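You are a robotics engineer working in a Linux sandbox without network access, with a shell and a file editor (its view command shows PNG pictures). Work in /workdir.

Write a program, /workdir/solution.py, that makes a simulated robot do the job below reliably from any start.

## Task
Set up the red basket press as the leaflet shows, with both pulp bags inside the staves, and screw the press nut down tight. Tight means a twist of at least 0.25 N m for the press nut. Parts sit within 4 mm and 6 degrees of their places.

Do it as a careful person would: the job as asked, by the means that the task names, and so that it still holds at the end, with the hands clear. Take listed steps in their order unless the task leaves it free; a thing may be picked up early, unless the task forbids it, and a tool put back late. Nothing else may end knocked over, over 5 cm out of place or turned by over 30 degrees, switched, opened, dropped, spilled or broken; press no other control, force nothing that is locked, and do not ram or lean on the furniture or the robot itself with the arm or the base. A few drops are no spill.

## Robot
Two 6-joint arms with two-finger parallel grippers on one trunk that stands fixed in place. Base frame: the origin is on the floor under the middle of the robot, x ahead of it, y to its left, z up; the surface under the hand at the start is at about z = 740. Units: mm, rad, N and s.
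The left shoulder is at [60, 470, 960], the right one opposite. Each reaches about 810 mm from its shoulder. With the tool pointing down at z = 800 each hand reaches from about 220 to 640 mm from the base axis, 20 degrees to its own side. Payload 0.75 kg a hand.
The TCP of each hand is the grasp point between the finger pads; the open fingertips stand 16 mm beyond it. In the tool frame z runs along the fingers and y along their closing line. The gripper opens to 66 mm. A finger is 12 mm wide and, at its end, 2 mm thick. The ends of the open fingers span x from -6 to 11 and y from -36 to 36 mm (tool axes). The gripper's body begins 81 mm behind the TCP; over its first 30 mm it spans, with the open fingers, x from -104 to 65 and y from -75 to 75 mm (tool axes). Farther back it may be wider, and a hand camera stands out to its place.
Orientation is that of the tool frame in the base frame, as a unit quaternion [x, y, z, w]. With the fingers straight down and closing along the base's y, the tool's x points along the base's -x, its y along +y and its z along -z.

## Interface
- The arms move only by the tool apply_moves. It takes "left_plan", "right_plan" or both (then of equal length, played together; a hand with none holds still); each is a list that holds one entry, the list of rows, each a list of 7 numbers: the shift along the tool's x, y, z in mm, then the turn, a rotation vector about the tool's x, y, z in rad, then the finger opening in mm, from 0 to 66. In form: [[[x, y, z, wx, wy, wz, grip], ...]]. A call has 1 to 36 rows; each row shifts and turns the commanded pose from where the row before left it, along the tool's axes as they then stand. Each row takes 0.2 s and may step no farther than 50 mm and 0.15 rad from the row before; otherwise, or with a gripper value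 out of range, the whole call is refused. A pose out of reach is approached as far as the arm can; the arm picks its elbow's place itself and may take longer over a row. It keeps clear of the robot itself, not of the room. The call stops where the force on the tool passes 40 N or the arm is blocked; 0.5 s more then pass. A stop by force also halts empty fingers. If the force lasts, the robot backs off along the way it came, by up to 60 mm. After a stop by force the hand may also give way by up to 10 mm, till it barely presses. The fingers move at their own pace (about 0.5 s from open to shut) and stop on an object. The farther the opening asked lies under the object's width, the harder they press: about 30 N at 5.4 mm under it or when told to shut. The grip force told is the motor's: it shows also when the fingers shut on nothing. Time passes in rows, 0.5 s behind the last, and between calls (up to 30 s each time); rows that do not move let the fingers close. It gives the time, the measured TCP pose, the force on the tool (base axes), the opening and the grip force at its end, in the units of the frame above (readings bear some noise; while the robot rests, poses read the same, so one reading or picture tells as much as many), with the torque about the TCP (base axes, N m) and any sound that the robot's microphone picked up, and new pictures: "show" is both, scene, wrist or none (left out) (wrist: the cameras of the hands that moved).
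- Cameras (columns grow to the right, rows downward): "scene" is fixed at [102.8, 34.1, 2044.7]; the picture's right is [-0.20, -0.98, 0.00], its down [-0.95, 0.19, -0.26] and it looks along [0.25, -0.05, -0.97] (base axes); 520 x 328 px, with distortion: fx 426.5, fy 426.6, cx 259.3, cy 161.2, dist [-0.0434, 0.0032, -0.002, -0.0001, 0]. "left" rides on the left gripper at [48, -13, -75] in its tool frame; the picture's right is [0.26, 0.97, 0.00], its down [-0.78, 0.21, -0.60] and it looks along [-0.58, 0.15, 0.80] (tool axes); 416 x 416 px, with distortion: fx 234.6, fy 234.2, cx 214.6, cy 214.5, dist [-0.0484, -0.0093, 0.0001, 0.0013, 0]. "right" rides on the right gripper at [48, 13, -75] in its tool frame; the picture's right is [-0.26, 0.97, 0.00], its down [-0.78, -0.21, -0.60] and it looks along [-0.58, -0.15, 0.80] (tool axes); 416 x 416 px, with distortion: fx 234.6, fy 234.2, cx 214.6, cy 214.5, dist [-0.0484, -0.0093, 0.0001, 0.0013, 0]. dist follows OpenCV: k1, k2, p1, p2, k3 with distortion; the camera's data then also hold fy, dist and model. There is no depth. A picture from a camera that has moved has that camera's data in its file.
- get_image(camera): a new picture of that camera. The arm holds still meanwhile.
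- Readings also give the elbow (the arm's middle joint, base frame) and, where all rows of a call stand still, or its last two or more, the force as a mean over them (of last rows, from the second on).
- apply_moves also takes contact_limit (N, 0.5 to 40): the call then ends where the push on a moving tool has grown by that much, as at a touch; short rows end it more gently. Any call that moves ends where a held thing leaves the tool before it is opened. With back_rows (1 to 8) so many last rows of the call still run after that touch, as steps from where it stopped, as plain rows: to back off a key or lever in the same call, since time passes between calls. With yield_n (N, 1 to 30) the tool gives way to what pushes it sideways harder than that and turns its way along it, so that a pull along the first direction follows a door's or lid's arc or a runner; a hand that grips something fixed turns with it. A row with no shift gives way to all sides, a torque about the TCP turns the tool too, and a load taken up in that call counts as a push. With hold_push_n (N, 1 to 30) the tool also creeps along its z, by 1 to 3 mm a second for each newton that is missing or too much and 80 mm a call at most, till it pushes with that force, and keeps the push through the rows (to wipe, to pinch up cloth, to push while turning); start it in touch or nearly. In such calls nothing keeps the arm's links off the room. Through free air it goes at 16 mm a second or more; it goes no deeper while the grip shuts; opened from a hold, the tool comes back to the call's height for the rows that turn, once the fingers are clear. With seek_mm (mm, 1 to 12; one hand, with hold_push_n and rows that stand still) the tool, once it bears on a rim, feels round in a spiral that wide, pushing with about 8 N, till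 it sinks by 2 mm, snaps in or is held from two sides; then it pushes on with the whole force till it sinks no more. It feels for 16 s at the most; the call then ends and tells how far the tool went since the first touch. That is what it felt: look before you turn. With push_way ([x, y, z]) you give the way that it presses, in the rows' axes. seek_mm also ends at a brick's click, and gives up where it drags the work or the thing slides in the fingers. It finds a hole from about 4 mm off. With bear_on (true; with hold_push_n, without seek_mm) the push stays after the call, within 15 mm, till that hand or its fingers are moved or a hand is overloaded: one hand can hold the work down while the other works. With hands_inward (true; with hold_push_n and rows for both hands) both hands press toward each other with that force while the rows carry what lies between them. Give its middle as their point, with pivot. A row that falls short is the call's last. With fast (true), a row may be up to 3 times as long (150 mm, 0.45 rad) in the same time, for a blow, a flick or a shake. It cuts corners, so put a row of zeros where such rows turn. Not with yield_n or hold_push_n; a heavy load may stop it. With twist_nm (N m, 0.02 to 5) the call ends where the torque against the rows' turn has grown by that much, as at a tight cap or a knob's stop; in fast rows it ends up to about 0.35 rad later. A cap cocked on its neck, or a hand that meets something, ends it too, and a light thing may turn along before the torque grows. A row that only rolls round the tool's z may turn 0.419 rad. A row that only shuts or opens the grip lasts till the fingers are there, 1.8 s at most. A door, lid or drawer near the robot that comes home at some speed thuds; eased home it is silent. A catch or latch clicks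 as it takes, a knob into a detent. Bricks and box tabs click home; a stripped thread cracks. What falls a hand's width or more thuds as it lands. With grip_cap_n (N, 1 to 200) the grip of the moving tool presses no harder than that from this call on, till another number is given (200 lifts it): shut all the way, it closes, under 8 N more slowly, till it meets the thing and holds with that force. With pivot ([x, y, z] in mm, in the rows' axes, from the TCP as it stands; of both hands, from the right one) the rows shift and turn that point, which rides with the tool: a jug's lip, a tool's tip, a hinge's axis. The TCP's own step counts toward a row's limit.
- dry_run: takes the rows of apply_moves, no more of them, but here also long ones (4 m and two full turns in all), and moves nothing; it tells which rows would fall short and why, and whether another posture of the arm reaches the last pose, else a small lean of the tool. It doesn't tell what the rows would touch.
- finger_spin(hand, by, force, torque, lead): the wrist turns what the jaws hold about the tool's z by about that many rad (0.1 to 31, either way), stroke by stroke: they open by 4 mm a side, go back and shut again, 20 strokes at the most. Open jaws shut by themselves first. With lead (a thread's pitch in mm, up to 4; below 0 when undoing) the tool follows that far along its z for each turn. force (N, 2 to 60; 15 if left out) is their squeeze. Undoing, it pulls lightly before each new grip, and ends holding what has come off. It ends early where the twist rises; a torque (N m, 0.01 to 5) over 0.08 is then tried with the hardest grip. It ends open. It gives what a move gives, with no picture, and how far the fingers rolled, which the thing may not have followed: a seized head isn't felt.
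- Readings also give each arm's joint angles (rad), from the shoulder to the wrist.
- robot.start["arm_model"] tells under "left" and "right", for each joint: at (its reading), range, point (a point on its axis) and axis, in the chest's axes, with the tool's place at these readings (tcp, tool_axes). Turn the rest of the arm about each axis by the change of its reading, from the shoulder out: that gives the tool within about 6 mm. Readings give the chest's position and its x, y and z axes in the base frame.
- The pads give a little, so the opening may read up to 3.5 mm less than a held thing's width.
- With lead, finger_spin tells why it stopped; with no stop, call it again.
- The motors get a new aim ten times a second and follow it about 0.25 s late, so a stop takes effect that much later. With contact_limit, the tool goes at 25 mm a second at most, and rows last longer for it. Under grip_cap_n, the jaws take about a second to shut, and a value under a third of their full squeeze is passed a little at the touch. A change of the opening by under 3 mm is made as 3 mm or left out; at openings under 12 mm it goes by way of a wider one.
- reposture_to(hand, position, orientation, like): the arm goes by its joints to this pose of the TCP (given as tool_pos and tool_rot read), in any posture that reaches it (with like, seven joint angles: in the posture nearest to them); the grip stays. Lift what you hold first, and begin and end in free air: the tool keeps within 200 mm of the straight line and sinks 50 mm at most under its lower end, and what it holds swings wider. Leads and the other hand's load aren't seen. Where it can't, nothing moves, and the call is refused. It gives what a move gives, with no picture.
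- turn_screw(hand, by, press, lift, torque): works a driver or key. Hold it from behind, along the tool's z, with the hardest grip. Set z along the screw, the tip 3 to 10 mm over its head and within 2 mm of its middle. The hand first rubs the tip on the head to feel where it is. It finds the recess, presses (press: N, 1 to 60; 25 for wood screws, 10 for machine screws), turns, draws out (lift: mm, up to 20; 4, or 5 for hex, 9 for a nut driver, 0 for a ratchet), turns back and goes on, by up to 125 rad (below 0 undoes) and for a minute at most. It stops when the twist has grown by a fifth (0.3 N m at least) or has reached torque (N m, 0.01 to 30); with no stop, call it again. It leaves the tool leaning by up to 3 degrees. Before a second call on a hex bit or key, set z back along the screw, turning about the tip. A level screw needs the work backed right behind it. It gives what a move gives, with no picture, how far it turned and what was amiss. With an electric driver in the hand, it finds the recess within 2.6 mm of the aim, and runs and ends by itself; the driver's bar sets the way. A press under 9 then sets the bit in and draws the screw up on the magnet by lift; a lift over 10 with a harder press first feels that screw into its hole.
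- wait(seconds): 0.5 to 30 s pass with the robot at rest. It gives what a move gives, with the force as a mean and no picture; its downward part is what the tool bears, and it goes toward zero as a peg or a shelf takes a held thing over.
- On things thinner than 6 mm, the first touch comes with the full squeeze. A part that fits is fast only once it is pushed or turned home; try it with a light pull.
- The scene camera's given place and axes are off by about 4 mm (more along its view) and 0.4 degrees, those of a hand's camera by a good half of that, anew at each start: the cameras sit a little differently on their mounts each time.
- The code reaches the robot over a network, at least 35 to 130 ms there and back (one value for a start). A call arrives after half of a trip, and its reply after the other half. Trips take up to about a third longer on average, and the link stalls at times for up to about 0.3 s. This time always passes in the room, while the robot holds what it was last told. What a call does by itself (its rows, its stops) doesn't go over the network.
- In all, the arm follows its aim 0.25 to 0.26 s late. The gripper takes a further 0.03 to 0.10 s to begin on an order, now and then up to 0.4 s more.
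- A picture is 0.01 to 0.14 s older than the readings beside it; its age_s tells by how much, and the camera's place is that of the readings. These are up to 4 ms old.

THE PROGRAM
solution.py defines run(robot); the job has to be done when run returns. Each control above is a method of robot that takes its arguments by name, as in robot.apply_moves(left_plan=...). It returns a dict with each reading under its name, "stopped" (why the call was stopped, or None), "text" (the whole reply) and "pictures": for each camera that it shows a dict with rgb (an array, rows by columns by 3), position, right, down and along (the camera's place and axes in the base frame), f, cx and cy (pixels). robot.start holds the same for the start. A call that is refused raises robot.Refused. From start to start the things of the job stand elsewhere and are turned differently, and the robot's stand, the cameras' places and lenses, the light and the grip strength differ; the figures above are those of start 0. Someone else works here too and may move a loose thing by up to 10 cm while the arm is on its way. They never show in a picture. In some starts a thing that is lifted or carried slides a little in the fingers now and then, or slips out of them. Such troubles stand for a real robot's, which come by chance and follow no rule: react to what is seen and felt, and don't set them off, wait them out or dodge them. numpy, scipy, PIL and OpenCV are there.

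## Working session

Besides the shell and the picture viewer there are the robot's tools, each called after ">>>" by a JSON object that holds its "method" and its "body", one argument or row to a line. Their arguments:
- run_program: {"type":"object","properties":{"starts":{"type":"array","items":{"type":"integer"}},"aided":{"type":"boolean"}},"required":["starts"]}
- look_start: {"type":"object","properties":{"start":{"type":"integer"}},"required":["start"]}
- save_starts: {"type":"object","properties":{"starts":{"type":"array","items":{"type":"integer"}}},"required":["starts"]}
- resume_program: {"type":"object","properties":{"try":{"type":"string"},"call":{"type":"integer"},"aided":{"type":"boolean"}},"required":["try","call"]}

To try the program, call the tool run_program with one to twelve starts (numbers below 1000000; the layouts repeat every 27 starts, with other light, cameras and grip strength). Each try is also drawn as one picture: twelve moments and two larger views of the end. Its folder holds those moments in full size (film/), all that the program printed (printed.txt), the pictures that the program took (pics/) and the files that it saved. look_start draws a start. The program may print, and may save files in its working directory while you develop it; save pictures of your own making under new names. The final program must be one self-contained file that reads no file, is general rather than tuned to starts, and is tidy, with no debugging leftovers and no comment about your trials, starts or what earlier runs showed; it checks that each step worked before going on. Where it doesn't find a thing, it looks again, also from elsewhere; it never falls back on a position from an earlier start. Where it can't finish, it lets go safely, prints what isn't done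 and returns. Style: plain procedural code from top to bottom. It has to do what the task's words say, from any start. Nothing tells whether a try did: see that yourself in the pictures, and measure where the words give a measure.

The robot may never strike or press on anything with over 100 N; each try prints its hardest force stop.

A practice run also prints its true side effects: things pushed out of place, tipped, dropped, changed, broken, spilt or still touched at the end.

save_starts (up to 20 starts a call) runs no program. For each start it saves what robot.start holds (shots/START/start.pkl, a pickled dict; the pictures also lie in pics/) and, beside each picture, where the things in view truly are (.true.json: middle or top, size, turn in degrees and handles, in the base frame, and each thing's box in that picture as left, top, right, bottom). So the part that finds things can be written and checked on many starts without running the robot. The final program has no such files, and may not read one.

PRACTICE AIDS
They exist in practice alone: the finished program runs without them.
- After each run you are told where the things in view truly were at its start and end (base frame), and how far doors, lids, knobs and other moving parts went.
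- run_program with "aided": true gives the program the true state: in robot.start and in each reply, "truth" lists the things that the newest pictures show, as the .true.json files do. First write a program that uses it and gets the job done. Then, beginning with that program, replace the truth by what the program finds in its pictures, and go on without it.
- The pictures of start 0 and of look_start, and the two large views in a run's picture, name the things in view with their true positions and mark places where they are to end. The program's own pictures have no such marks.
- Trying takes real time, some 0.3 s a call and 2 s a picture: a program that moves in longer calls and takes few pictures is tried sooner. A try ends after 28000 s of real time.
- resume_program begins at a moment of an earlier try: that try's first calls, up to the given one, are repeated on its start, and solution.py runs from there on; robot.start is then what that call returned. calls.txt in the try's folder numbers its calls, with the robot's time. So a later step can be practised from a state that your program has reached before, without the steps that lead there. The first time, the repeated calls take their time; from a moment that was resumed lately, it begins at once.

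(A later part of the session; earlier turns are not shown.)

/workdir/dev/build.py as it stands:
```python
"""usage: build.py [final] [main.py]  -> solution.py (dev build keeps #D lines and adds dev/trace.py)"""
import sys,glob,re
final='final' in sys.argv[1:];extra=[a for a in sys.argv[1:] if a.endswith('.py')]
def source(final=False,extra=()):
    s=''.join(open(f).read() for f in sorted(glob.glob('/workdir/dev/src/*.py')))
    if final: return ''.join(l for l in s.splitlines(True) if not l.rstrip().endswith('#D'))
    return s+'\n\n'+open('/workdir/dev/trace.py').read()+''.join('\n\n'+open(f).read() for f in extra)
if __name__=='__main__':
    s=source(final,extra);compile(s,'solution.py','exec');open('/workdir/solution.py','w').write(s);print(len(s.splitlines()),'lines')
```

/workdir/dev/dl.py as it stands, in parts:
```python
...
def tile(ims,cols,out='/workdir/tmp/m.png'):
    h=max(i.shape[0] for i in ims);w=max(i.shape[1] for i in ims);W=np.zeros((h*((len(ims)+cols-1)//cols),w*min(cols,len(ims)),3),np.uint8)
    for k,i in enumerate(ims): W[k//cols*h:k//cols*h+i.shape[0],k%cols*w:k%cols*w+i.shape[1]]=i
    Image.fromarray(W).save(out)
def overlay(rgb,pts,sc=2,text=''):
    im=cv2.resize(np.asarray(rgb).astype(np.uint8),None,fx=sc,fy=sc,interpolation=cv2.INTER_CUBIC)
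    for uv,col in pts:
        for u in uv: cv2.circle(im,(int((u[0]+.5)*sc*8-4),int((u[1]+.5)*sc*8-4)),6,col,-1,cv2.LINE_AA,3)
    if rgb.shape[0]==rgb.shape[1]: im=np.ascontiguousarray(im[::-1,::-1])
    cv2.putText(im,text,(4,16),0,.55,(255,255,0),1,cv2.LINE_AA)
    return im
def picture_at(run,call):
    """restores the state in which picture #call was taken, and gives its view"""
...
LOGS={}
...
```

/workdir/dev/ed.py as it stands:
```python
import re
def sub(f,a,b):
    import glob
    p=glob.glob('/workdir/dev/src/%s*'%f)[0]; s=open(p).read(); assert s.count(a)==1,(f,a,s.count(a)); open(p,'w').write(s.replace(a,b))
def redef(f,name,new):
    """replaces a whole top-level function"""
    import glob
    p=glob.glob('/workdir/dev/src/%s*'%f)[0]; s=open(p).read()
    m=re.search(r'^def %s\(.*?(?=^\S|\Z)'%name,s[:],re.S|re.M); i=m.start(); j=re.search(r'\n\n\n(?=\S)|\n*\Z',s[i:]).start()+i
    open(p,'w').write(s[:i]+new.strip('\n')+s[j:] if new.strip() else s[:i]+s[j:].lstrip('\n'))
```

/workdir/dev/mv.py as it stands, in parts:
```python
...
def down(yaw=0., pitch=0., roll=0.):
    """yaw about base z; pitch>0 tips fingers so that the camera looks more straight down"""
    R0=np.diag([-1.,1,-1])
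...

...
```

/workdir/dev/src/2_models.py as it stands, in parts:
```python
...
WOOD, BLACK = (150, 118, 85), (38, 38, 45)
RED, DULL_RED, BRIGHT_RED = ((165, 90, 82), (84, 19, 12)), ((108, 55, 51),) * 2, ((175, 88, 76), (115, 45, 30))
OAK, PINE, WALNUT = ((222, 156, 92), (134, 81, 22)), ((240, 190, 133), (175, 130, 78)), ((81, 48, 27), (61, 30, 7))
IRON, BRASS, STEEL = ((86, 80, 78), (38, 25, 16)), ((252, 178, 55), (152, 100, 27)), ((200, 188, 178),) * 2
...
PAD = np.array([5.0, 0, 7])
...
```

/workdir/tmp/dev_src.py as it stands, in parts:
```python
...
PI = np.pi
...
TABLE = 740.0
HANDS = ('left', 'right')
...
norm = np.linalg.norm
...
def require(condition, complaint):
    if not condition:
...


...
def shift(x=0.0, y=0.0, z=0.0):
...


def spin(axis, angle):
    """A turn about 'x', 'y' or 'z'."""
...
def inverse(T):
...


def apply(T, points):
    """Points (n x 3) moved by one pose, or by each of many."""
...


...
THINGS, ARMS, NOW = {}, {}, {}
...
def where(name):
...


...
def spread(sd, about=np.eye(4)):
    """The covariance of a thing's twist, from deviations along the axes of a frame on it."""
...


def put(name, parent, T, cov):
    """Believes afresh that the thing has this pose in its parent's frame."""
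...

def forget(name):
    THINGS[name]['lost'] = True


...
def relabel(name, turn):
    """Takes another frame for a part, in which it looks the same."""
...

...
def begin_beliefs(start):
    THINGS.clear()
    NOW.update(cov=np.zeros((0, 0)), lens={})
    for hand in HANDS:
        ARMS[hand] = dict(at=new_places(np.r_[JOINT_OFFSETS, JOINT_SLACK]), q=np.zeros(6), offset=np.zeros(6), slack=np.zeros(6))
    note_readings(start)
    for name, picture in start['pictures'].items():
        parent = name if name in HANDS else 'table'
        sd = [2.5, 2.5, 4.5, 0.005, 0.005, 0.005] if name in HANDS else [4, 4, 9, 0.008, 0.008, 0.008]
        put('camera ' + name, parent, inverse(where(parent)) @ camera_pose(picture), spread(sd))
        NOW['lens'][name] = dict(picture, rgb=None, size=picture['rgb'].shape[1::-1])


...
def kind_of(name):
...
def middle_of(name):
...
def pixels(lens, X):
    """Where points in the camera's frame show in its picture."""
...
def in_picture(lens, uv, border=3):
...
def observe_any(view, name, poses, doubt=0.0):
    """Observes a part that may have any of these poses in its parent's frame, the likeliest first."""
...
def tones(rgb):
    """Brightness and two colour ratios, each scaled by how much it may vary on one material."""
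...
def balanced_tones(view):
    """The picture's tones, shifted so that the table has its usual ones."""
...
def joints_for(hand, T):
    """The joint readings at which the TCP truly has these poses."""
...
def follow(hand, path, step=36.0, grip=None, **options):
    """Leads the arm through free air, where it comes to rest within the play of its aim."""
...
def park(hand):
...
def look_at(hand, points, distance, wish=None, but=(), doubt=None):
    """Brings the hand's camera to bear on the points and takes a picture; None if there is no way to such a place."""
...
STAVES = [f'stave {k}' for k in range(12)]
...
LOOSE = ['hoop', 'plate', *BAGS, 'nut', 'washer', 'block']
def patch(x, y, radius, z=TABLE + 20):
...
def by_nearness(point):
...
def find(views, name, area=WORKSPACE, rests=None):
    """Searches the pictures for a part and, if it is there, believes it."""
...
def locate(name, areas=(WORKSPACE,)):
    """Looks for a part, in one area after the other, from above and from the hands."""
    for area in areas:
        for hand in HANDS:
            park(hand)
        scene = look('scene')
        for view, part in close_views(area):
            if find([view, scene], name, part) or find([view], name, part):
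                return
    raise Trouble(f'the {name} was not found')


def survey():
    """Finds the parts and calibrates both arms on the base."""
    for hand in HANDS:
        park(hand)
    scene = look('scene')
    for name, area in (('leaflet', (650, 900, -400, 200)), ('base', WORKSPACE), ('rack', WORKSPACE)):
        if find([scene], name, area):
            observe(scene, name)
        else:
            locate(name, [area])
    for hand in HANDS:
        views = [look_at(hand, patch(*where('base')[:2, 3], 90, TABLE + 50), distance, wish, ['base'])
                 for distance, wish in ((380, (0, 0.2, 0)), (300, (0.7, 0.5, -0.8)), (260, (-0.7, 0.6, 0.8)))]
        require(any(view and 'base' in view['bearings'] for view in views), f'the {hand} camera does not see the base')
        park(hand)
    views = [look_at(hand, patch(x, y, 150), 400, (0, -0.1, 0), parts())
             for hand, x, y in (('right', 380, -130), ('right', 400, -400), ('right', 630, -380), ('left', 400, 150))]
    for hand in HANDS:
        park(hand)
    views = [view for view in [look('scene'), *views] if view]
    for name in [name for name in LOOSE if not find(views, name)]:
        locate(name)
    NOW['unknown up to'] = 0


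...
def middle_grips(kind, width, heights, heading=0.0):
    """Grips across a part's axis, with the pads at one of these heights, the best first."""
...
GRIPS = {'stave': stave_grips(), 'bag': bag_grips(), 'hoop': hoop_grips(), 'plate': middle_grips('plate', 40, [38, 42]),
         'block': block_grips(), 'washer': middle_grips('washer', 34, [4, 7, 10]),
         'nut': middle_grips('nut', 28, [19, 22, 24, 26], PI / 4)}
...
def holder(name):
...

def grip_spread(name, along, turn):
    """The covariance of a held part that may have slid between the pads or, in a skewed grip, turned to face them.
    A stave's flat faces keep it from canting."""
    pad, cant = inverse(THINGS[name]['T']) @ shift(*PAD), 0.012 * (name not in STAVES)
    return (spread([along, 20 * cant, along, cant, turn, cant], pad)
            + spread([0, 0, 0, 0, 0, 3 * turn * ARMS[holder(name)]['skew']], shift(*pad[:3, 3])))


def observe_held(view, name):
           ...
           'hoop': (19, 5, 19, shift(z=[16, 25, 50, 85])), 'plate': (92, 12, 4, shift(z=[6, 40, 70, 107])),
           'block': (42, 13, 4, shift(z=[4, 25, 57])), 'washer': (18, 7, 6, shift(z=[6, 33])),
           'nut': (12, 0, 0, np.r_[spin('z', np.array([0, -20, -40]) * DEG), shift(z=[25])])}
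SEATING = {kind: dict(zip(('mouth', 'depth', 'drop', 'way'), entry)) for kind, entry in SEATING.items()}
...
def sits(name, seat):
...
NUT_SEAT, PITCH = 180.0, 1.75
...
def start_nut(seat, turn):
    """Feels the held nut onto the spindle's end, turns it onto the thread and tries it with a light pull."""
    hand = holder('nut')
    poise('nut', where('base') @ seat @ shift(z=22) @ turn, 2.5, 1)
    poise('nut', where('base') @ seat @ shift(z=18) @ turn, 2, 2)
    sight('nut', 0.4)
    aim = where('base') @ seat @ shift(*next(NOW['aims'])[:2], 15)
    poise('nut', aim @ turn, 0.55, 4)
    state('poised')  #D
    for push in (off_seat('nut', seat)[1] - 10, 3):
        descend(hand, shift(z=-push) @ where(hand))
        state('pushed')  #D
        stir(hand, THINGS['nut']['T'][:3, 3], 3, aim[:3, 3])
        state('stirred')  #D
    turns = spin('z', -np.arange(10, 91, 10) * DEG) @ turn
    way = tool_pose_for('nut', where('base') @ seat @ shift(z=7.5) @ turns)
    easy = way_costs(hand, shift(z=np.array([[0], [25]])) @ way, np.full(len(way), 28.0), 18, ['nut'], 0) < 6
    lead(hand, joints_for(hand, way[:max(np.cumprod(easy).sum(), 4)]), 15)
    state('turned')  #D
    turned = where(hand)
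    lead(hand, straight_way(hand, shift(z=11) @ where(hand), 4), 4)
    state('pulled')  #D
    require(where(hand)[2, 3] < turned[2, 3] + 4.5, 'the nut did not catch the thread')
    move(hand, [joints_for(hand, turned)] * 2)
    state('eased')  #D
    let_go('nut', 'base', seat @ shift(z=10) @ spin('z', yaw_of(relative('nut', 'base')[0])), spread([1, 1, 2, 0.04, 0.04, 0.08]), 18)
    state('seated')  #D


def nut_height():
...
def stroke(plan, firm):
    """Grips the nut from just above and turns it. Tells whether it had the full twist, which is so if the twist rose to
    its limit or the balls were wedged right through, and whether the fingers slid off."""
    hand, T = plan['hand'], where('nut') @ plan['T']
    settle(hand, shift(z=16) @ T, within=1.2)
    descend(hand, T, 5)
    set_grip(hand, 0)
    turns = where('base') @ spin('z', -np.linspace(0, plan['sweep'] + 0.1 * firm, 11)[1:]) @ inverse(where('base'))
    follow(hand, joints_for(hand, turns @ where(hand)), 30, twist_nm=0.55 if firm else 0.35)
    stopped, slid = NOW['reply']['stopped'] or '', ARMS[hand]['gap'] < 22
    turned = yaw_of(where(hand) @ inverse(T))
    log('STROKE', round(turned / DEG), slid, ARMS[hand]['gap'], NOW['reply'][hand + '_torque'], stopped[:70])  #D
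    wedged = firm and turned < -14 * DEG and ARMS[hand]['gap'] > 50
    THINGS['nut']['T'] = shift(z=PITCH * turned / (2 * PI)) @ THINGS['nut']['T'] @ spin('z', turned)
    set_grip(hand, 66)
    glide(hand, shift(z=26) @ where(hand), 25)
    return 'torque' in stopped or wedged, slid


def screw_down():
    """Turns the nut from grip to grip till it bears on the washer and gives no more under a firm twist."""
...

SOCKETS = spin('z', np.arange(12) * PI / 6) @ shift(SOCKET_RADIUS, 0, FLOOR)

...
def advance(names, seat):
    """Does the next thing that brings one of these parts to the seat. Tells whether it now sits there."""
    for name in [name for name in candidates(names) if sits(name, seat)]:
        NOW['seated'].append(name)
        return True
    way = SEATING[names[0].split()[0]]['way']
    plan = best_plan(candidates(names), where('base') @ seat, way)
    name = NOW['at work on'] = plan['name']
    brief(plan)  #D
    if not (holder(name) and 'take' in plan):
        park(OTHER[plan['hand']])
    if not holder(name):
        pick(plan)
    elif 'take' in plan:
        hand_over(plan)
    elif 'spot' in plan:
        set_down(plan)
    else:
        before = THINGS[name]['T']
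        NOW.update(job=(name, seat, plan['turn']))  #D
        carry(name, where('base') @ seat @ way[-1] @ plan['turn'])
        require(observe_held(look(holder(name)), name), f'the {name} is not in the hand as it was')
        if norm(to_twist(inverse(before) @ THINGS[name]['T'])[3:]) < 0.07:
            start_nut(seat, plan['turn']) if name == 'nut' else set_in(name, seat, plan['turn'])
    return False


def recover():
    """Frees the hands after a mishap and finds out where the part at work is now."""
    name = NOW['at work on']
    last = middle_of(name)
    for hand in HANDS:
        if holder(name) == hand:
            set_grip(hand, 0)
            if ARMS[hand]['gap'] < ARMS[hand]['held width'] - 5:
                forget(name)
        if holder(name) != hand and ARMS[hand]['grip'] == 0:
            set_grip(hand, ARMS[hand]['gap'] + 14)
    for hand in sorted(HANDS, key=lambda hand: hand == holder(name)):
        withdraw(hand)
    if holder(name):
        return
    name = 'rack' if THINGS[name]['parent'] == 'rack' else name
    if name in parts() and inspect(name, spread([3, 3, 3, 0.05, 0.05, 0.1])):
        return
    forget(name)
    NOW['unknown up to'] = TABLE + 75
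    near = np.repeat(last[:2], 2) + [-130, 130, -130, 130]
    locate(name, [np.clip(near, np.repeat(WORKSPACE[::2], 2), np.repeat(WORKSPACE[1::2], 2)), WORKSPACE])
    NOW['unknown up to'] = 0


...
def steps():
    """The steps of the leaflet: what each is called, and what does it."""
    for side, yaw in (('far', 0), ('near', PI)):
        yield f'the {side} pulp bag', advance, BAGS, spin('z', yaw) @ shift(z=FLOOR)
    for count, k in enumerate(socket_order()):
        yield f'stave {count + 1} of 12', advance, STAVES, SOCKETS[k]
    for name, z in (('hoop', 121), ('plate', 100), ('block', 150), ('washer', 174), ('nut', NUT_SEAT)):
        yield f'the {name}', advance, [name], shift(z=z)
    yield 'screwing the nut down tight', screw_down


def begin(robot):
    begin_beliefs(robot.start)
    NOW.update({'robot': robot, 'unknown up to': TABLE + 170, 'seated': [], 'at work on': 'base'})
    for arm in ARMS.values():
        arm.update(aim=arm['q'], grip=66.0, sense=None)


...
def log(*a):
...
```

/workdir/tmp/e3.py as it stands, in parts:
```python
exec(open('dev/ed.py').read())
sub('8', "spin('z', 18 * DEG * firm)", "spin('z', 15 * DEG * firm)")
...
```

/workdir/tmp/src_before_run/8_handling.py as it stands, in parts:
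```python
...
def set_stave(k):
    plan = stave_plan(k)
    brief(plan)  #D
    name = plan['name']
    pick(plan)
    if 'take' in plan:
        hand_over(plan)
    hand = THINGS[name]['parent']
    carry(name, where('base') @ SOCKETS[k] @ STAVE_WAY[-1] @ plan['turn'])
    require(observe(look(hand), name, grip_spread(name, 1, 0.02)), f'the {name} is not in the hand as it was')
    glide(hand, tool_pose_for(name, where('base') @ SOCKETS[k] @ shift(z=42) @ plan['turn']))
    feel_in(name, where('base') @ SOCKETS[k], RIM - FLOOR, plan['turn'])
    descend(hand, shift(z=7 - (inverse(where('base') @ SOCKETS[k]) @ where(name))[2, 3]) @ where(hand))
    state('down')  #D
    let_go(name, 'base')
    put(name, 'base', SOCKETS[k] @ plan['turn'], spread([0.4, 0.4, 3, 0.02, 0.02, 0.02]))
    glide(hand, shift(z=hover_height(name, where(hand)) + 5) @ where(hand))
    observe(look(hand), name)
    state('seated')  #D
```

```bash
cd /workdir && cat > tmp/e4.py <<'EOF'
exec(open('dev/ed.py').read())
redef('8','grip_spread','''
def grip_spread(name, along, turn):
    """The covariance of a held part that may have slid between the pads or, if it is round or in a skewed grip, turned
    about its axis. A stave's flat faces keep it from canting."""
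    pad, cant = inverse(THINGS[name]['T']) @ shift(*PAD), max(0.012, turn / 4) * (name not in STAVES)
    return (spread([along, 20 * cant, along, cant, turn, cant], pad)
            + spread([0, 0, 0, 0, 0, turn * (3 * ARMS[holder(name)]['skew'] + (name == 'nut'))], shift(*pad[:3, 3])))
''')
sub('8', "'washer': (18, 7, 6, shift(z=[6, 33])),", "'washer': (18, 6, 9, shift(z=[9, 36])),")
sub('8', "shift(z=[25])])}", "shift(z=[32])])}")
sub('8', "seat @ shift(z=22) @ turn, 2.5, 1)", "seat @ shift(z=26) @ turn, 2.5, 2)")
sub('8', "seat @ shift(z=18) @ turn, 2, 2)", "seat @ shift(z=19) @ turn, 2, 2)")
sub('8', "    follow(hand, joints_for(hand, turns @ where(hand)), 30, twist_nm", "    press = shift(z=-3.0 * (nut_height() > NUT_SEAT + 10))\n    follow(hand, joints_for(hand, press @ turns @ where(hand)), 30, twist_nm")
sub('7', "middle_grips('washer', 34, [4, 7, 10])", "middle_grips('washer', 34, [6, 7, 8, 9, 10])")
redef('6','inspect','''
def inspect(name, doubt=0.0, poses=None):
    """Looks at a part from close by, with one hand's camera and then with the other's, till it is seen where it should
    be or at one of these poses."""
    points = apply(where(name), kind_of(name)['points'][::len(kind_of(name)['points']) // 20])
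    for hand in by_nearness(middle_of(name)):
        view = look_at(hand, points, 190, but=[name])
        if view and observe_any(view, name, [THINGS[name]['T']] if poses is None else poses, doubt):
            return True
    return False
''')
sub('6', '''            if find([view, scene], name, part) or find([view], name, part):
                return
''', '''            if find([view, scene], name, part) or find([view], name, part):
                if name not in LOOSE + STAVES or inspect(name):
                    return
                forget(name)
''')
sub('6', '''def survey():''', '''SIDES = spin('z', np.arange(12) * PI / 6)


def brass_round_base(view):
    """How much of the base's brass spout shows at each of its twelve sides, which otherwise look alike."""
    spouts = apply(where('base') @ SIDES, [[-r, 0, 30] for r in range(102, 118, 2)])
    uv = pixels(view, apply(inverse(view['camera']), spouts))
    u, v = np.moveaxis(np.clip(uv, 0, np.array(view['size']) - 1).astype(int), -1, 0)
    return (np.exp(-0.5 * ((balanced_tones(view)[v, u] - tones(BRASS[1])) ** 2 @ [0.1, 1, 1])) * in_picture(view, uv)).mean(1)


def survey():''')
sub('6', '''    for hand in HANDS:
        views = [look_at(hand, patch(*where('base')[:2, 3], 90, TABLE + 50), distance, wish, ['base'])
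                 for distance, wish in ((380, (0, 0.2, 0)), (300, (0.7, 0.5, -0.8)), (260, (-0.7, 0.6, 0.8)))]
        require(any(view and 'base' in view['bearings'] for view in views), f'the {hand} camera does not see the base')
        park(hand)
''', '''    brass = {hand: [] for hand in HANDS}
    for hand in HANDS:
        for distance, wish in ((380, (0, 0.2, 0)), (300, (0.7, 0.5, -0.8)), (260, (-0.7, 0.6, 0.8))):
            view = look_at(hand, patch(*where('base')[:2, 3], 90, TABLE + 50), distance, wish, ['base'])
            if view and 'base' in view['bearings']:
                brass[hand].append(brass_round_base(view))
        require(brass[hand], f'the {hand} camera does not see the base')
        park(hand)
    log('BRASS', np.sum(brass['left'] + brass['right'], 0))  #D
    relabel('base', SIDES[np.sum(brass['left'] + brass['right'], 0).argmax()])
''')
sub('9', "SOCKETS = spin('z', np.arange(12) * PI / 6) @ shift", "SOCKETS = SIDES @ shift")
sub('9', "    name = NOW['at work on'] = plan['name']\n", "    name = plan['name']\n    NOW['at work on'] = name, seat\n")
sub('9', '''def recover():
    """Frees the hands after a mishap and finds out where the part at work is now."""
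    name = NOW['at work on']
    last = middle_of(name)
''', '''def screw_on(seat):
    """Does the next thing that gets the nut onto the spindle or, once it is there, screws it down."""
    return screw_down() if sits('nut', seat) else advance(['nut'], seat)


def seen_at_seat(name, seat):
    """Looks whether a lost part has come to rest at its seat; the nut may be anywhere on the spindle's end."""
    yaws = np.arange(0, kind_of(name)['period'], PI / 12) if name in ('block', 'nut') else [0.0]
    poses = (seat @ shift(z=[10, 7, 4, 1] if name == 'nut' else [0])[:, None] @ spin('z', yaws)).reshape(-1, 4, 4)
    put(name, 'base', poses[0], spread([1.5, 1.5, 1.5, 0.03, 0.03, 0.1]))
    return inspect(name, poses=poses)


def recover():
    """Frees the hands after a mishap and finds out where the part at work is now."""
    name, seat = NOW['at work on']
    last = middle_of(name)
''')
sub('9', '''        return
    forget(name)
    NOW['unknown up to']''', '''        return
    if norm(last[:2] - where('base')[:2, 3]) < 90 and seen_at_seat(name, seat):
        return
    forget(name)
    NOW['unknown up to']''')
sub('9', ''', ('washer', 174), ('nut', NUT_SEAT)):
        yield f'the {name}', advance, [name], shift(z=z)
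    yield 'screwing the nut down tight', screw_down''', ''', ('washer', 174)):
        yield f'the {name}', advance, [name], shift(z=z)
    yield 'screwing the nut on', screw_on, shift(z=NUT_SEAT)''')
sub('9', "'seated': [], 'at work on': 'base'}", "'seated': [], 'at work on': ('base', None)}")
EOF
python tmp/e4.py && cat > tmp/t5.py <<'EOF'
exec(open('dev/dl.py').read())
import re
for d in sorted(glob.glob('runs/04[45]_*')):
    run=d[5:]; L=open(d+'/log.txt').read()
    P=[int(c) for c,h in re.findall(r"picture #(\d+) \['(\w+)",L) if h!='scene'][:6]
    B=np.array([brass_round_base(picture_at(run,c)) for c in P]); t=B.sum(0)
    print(run,t.argmax(),np.sort(t)[::-1][:3].round(2),B[:,t.argmax()].round(1)); LOGS.clear()
EOF
export OMP_NUM_THREADS=1 OPENBLAS_NUM_THREADS=1; python tmp/t5.py
```

```text
044_start11 0 [1.08 0.59 0.41] [0.2 0.  0.2 0.  0.  0.6]Traceback (most recent call last):
  File "/workdir/tmp/t5.py", line 6, in <module>
    B=np.array([brass_round_base(picture_at(run,c)) for c in P]); t=B.sum(0)
                ~~~~~~~~~~~~~~~~^^^^^^^^^^^^^^^^^^^
  File "/workdir/tmp/dev_src.py", line 1319, in brass_round_base
    spouts = apply(where('base') @ SIDES, [[-r, 0, 30] for r in range(102, 118, 2)])
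                   ~~~~~^^^^^^^^
  File "/workdir/tmp/dev_src.py", line 397, in where
    return where(THINGS[name]['parent']) @ THINGS[name]['T']
                 ~~~~~~^^^^^^
KeyError: 'base'
```

```bash
cd /workdir && cat > tmp/t6.py <<'EOF'
exec(open('dev/dl.py').read())
import re
ims=[]
for run in ('044_start11','045_start118'):
    L=open('runs/'+run+'/log.txt').read()
    P=[int(c) for c,h in re.findall(r"picture #(\d+) \['(\w+)",L) if h!='scene'][:6]
    for c in P:
        view=picture_at(run,c)
        k=0 if '044' in run else 1
        sp=apply(where('base')@SIDES,[[-r,0,30] for r in range(102,118,2)]); uv=pixels(view,apply(inverse(view['camera']),sp))
        ims.append(overlay(view['rgb'],[(uv.reshape(-1,2),(0,255,255))],1,str(c)))
        u,v=np.clip(uv[k],0,415).astype(int).T; print(c,np.median(balanced_tones(view)[v,u],0).round(1),view['rgb'][v,u].mean(0).round())
print(tones(BRASS),tones(WOOD),tones(OAK),tones(RED))
tile(ims,4)
EOF
export OMP_NUM_THREADS=1 OPENBLAS_NUM_THREADS=1; python tmp/t6.py; grep -m8 "find" runs/044_start13/log.txt
```

```text
5 [10.2  1.6  3.1] [204. 162. 102.]
7 [11.3  0.7  1.2] [213. 184. 148.]
9 [10.3  1.5  3.4] [182. 142.  76.]
12 [9.9 2.8 9.8] [166. 103.   6.]
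14 [ 8.6  0.  -0. ] [74. 75. 89.]
16 [9.7 2.1 6. ] [208. 146.  41.]
5 [10.4  1.5  3.7] [181. 151.  79.]
7 [9.7 2.5 9.9] [127.  87.   3.]
9 [10.6  1.5  3.5] [193. 151.  77.]
12 [ 9.9  2.5 10.1] [114.  78.   2.]
14 [ 9.9  2.7 10.5] [118.  77.  10.]
16 [9.7 2.2 7.7] [139. 104.  16.]
[[10.49  2.06  5.21]
 [ 9.44  2.38  5.27]] [9.74 1.38 1.46] [[10.25  2.07  2.4 ]
 [ 9.07  2.82  5.03]] [[9.25 3.44 0.41]
 [6.87 7.06 1.28]]
  find leaflet 0.37 (array([ 777., -101.,  740.]), -4)
  find base 0.18 (array([577.,  -6., 740.]), 0)
  find base 0.04 (array([ 257., -304.,  740.]), -2)
  find base 0 None
  find base 0 None
  find base 0 None
  find base 0.04 (array([ 264., -244.,  740.]), 14)
  find base 0 None
```

View /workdir/tmp/m.png

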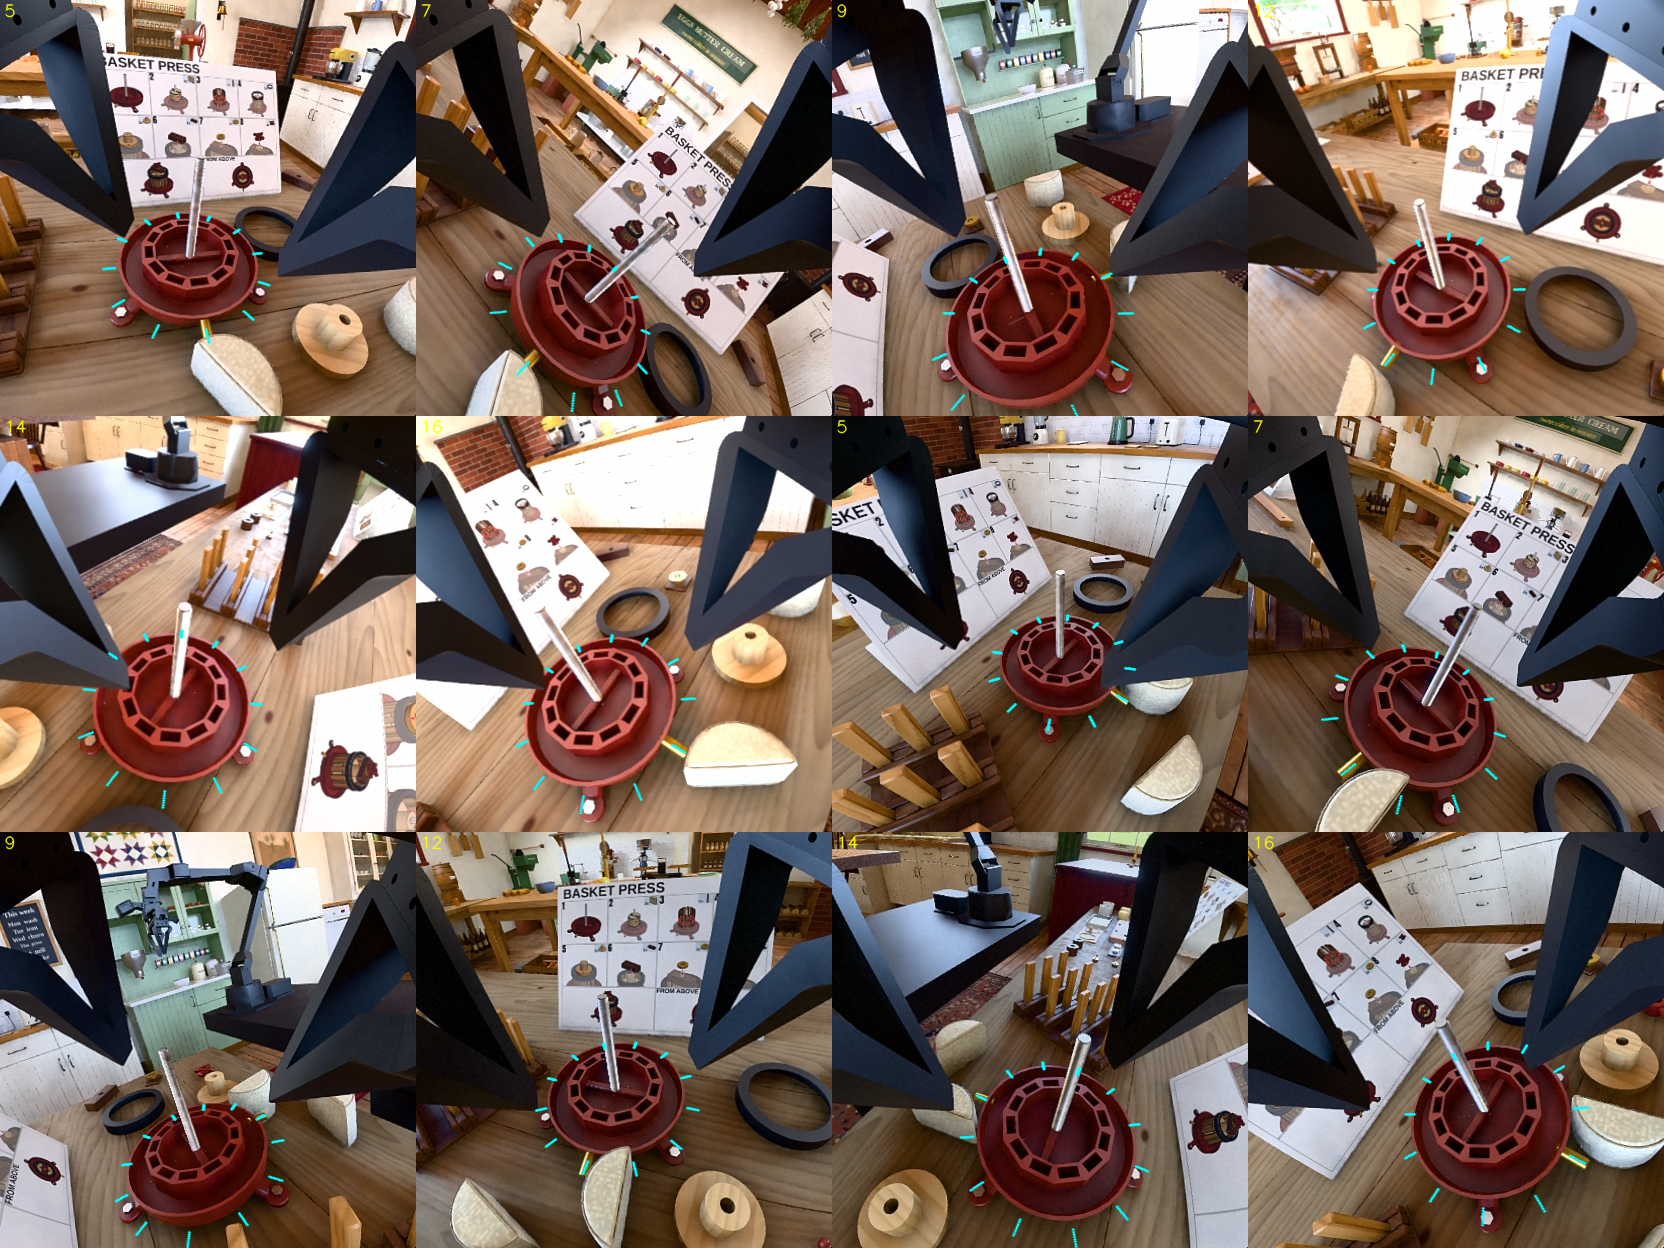

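```bash
cd /workdir && cat > tmp/e5.py <<'EOF'
exec(open('dev/ed.py').read())
sub('6', "    return (np.exp(-0.5 * ((balanced_tones(view)[v, u] - tones(BRASS[1])) ** 2 @ [0.1, 1, 1])) * in_picture(view, uv)).mean(1)",
 "    yellow = np.clip(balanced_tones(view)[v, u] @ [0, -1, 1] - 1, 0, 4)\n    return (yellow * in_picture(view, uv)).mean(1)")
EOF
python tmp/e5.py; sed -i "s/    P=\[int(c) for c,h in re.findall(r\"picture #(\\\\d+) \\\\\['(\\\\w+)\",L) if h!='scene'\]\[:6\]/    P=[int(c) for c,h in re.findall(r\"picture #(\\\\d+) \\\\['(\\\\w+)\",L[L.index('find rack'):]) if h!='scene'][:6]/" tmp/t5.py; grep "P=" tmp/t5.py; export OMP_NUM_THREADS=1 OPENBLAS_NUM_THREADS=1; python tmp/t5.py
```

```text
    P=[int(c) for c,h in re.findall(r"picture #(\d+) \['(\w+)",L[L.index('find rack'):]) if h!='scene'][:6]
044_start11 0 [9.56 0.37 0.1 ] [1.6 0.4 0.8 4.  0.  2.8]
044_start13 0 [17.28  3.49  0.57] [3.8 4.  2.1 4.  3.5 0. ]
044_start16 0 [16.89  1.55  1.03] [1.8 3.4 1.9 4.  2.4 3.4]
044_start19 0 [21.32  2.06  1.04] [4.  4.  2.5 4.  2.8 4. ]
044_start2 0 [17.95  1.8   0.32] [3.  4.  3.3 4.  0.  3.7]
044_start23 0 [20.29  3.    0.15] [3.7 3.2 2.1 4.  3.3 4. ]
044_start24 0 [17.7   6.99  3.04] [3.8 3.9 2.2 0.1 3.6 3.9]
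044_start26 0 [18.43  2.23  1.64] [1.2 4.  1.7 4.  3.5 4. ]
045_start108 0 [17.1   0.2   0.01] [2.8 1.7 3.8 3.7 2.5 2.6]
045_start111 0 [17.51  2.77  0.58] [2.5 4.  3.1 4.  0.  3.9]
045_start112 0 [20.73  3.31  0.22] [1.4 4.  3.8 4.  3.5 4. ]
045_start113 0 [18.12  1.7   0.68] [2.9 3.2 0.9 4.  3.2 4. ]
045_start114 0 [18.96  1.59  1.  ] [3.3 3.8 1.3 3.7 2.8 4. ]
045_start115 0 [15.21  1.53  1.29] [1.3 4.  0.  4.  1.9 4. ]
045_start116 0 [20.1   2.08  1.37] [3.7 4.  0.7 4.  3.7 4. ]
045_start118 1 [17.38  0.57  0.4 ] [1.4 4.  1.  4.  3.1 3.9]
045_start120 0 [17.9   1.4   0.45] [2.7 4.  2.4 3.8 3.9 1.1]
045_start122 0 [12.23  0.4   0.21] [1.3 1.5 0.7 3.9 3.5 1.3]
045_start124 0 [22.16  4.43  1.12] [4.  2.5 3.9 3.9 3.9 4. ]
045_start134 0 [16.93  0.29  0.06] [1.8 2.6 1.8 4.  3.  3.8]
```

```bash
cd /workdir && grep -B7 -A3 "^MISHAP #\(28\|410\|411\) " runs/045_start114/log.txt | grep -v "  fit\|picture" | cut -c1-150; ls runs/045_start114/ck | grep mishap | tr '\n' ' '; grep CHECKPOINT runs/045_start114/log.txt | tail -12 | tr '\n' ' '
```

```text
  find nut 0.25 (array([ 384., -381.,  740.]), -2)
  find washer 0.27 (array([ 476., -400.,  757.]), 0)
  find block 0.35 (array([ 570., -411.,  740.]), 122)
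CHECKPOINT survey 28
STEP the far pulp bag
PLAN #28 bag 1 left pick cost 10.1 t65 z55 w35
  travel left None [-0.99  0.9   1.27  0.46  1.94 -2.67]
MISHAP #28 the left arm has no clear way
CHECKPOINT mishap 28
   move#29 left 17 lag [-8.9  7.4  2.7 -3.9  1.5  7.9] at [356.9 331.6 820.4] F [0.5 0.3 0.6] gap 65.9  
--
   settle left 0 [-1.07  1.5   1.7 ]
   move#408 left 8 lag [ 7.7  3.1  2.3  3.3 -2.5  7.3] at [529.3 222.5 834.2] F [-2.3 -0.3  1.8] gap 23.9  
   move#409 left 2 lag [7.6 3.7 2.8 4.7 1.7 6.4] at [530.3 222.5 834.2] F [-1.7  0.7  1.9] gap 8.8 {'grip_cap_n': 200} 
  shut left stave 7 8.8 9.927408993119935 [ 0.4  -0.35 -0.83  0.    0.01  0.01] 30.5
   move#410 left 10 lag [  2.8 -18.1   1.9   5.6   5.5 -13.1] at [529.3 222.9 886.1] F [ 3.6 -0.7 -1.8] gap 8.8  
PLAN #410 stave 7 left held cost 0.1 t80 z80 w8
  travel left None [-1.07  0.92  1.19  1.99  0.6  -2.27]
MISHAP #410 the left arm has no clear way
CHECKPOINT mishap 410
   move#411 left 2 lag [ 3.1 -4.   5.2  0.5  0.9 -1.7] at [528.5 222.9 889.5] F [ 1.4 -0.1 -2.5] gap 8.8  
PLAN #411 stave 7 left held cost 0.1 t80 z80 w8
  travel left None [-1.07  0.92  1.19  1.99  0.6  -2.27]
MISHAP #411 the left arm has no clear way
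CHECKPOINT mishap 411
   move#412 left 2 lag [ 2.4 -0.1  5.6 -0.4 -1.2 -0.4] at [528.6 223.2 891.6] F [ 0.5  0.1 -1.4] gap 8.8  
PLAN #412 stave 7 left held cost 0.1 t80 z80 w8
mishap0028.gz mishap0369.gz mishap0410.gz mishap0411.gz mishap0653.gz mishap0657.gz mishap0664.gz CHECKPOINT step 431 CHECKPOINT step 464 CHECKPOINT step 493 CHECKPOINT step 519 CHECKPOINT step 543 CHECKPOINT step 574 CHECKPOINT step 604 CHECKPOINT step 633 CHECKPOINT mishap 653 CHECKPOINT mishap 657 CHECKPOINT mishap 664 CHECKPOINT end 692 
```

```bash
cd /workdir; ls; ls dev dev/src; wc -l dev/src/*
```

```text
dev
pics
runs
shots
solution.py
start0
tmp
dev:
ba.py
build.py
crop.py
dl.py
e2.py
e3.py
e4.py
ed.py
ex.py
f1.py
k0.py
k1.py
kin.py
lay.py
lg.sh
lib.py
m1.py
m2.py
m3.py
m4.py
m5.py
m6.py
m7.py
m8.py
m9.py
mesh.py
mont.py
mv.py
ov.py
p1.py
p2.py
p3.py
parts.py
pf.py
s1.py
src
st.py
t1.py
t2.py
t3.py
t4.py
t5.py
t6.py
trace.py
u1.py
u2.py
u3.py
u4.py
u5.py
u6.py
v1.py
v10.py
v11.py
v12.py
v2.py
v3.py
v4.py
v5.py
v6.py
v7.py
v8.py
v9.py

dev/src:
1_geometry.py
2_models.py
3_vision.py
4_search.py
5_motion.py
6_survey.py
7_grips.py
8_handling.py
9_run.py
   149 dev/src/1_geometry.py
   213 dev/src/2_models.py
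   400 dev/src/3_vision.py
   132 dev/src/4_search.py
   352 dev/src/5_motion.py
   107 dev/src/6_survey.py
   236 dev/src/7_grips.py
   310 dev/src/8_handling.py
   167 dev/src/9_run.py
  2066 total
```

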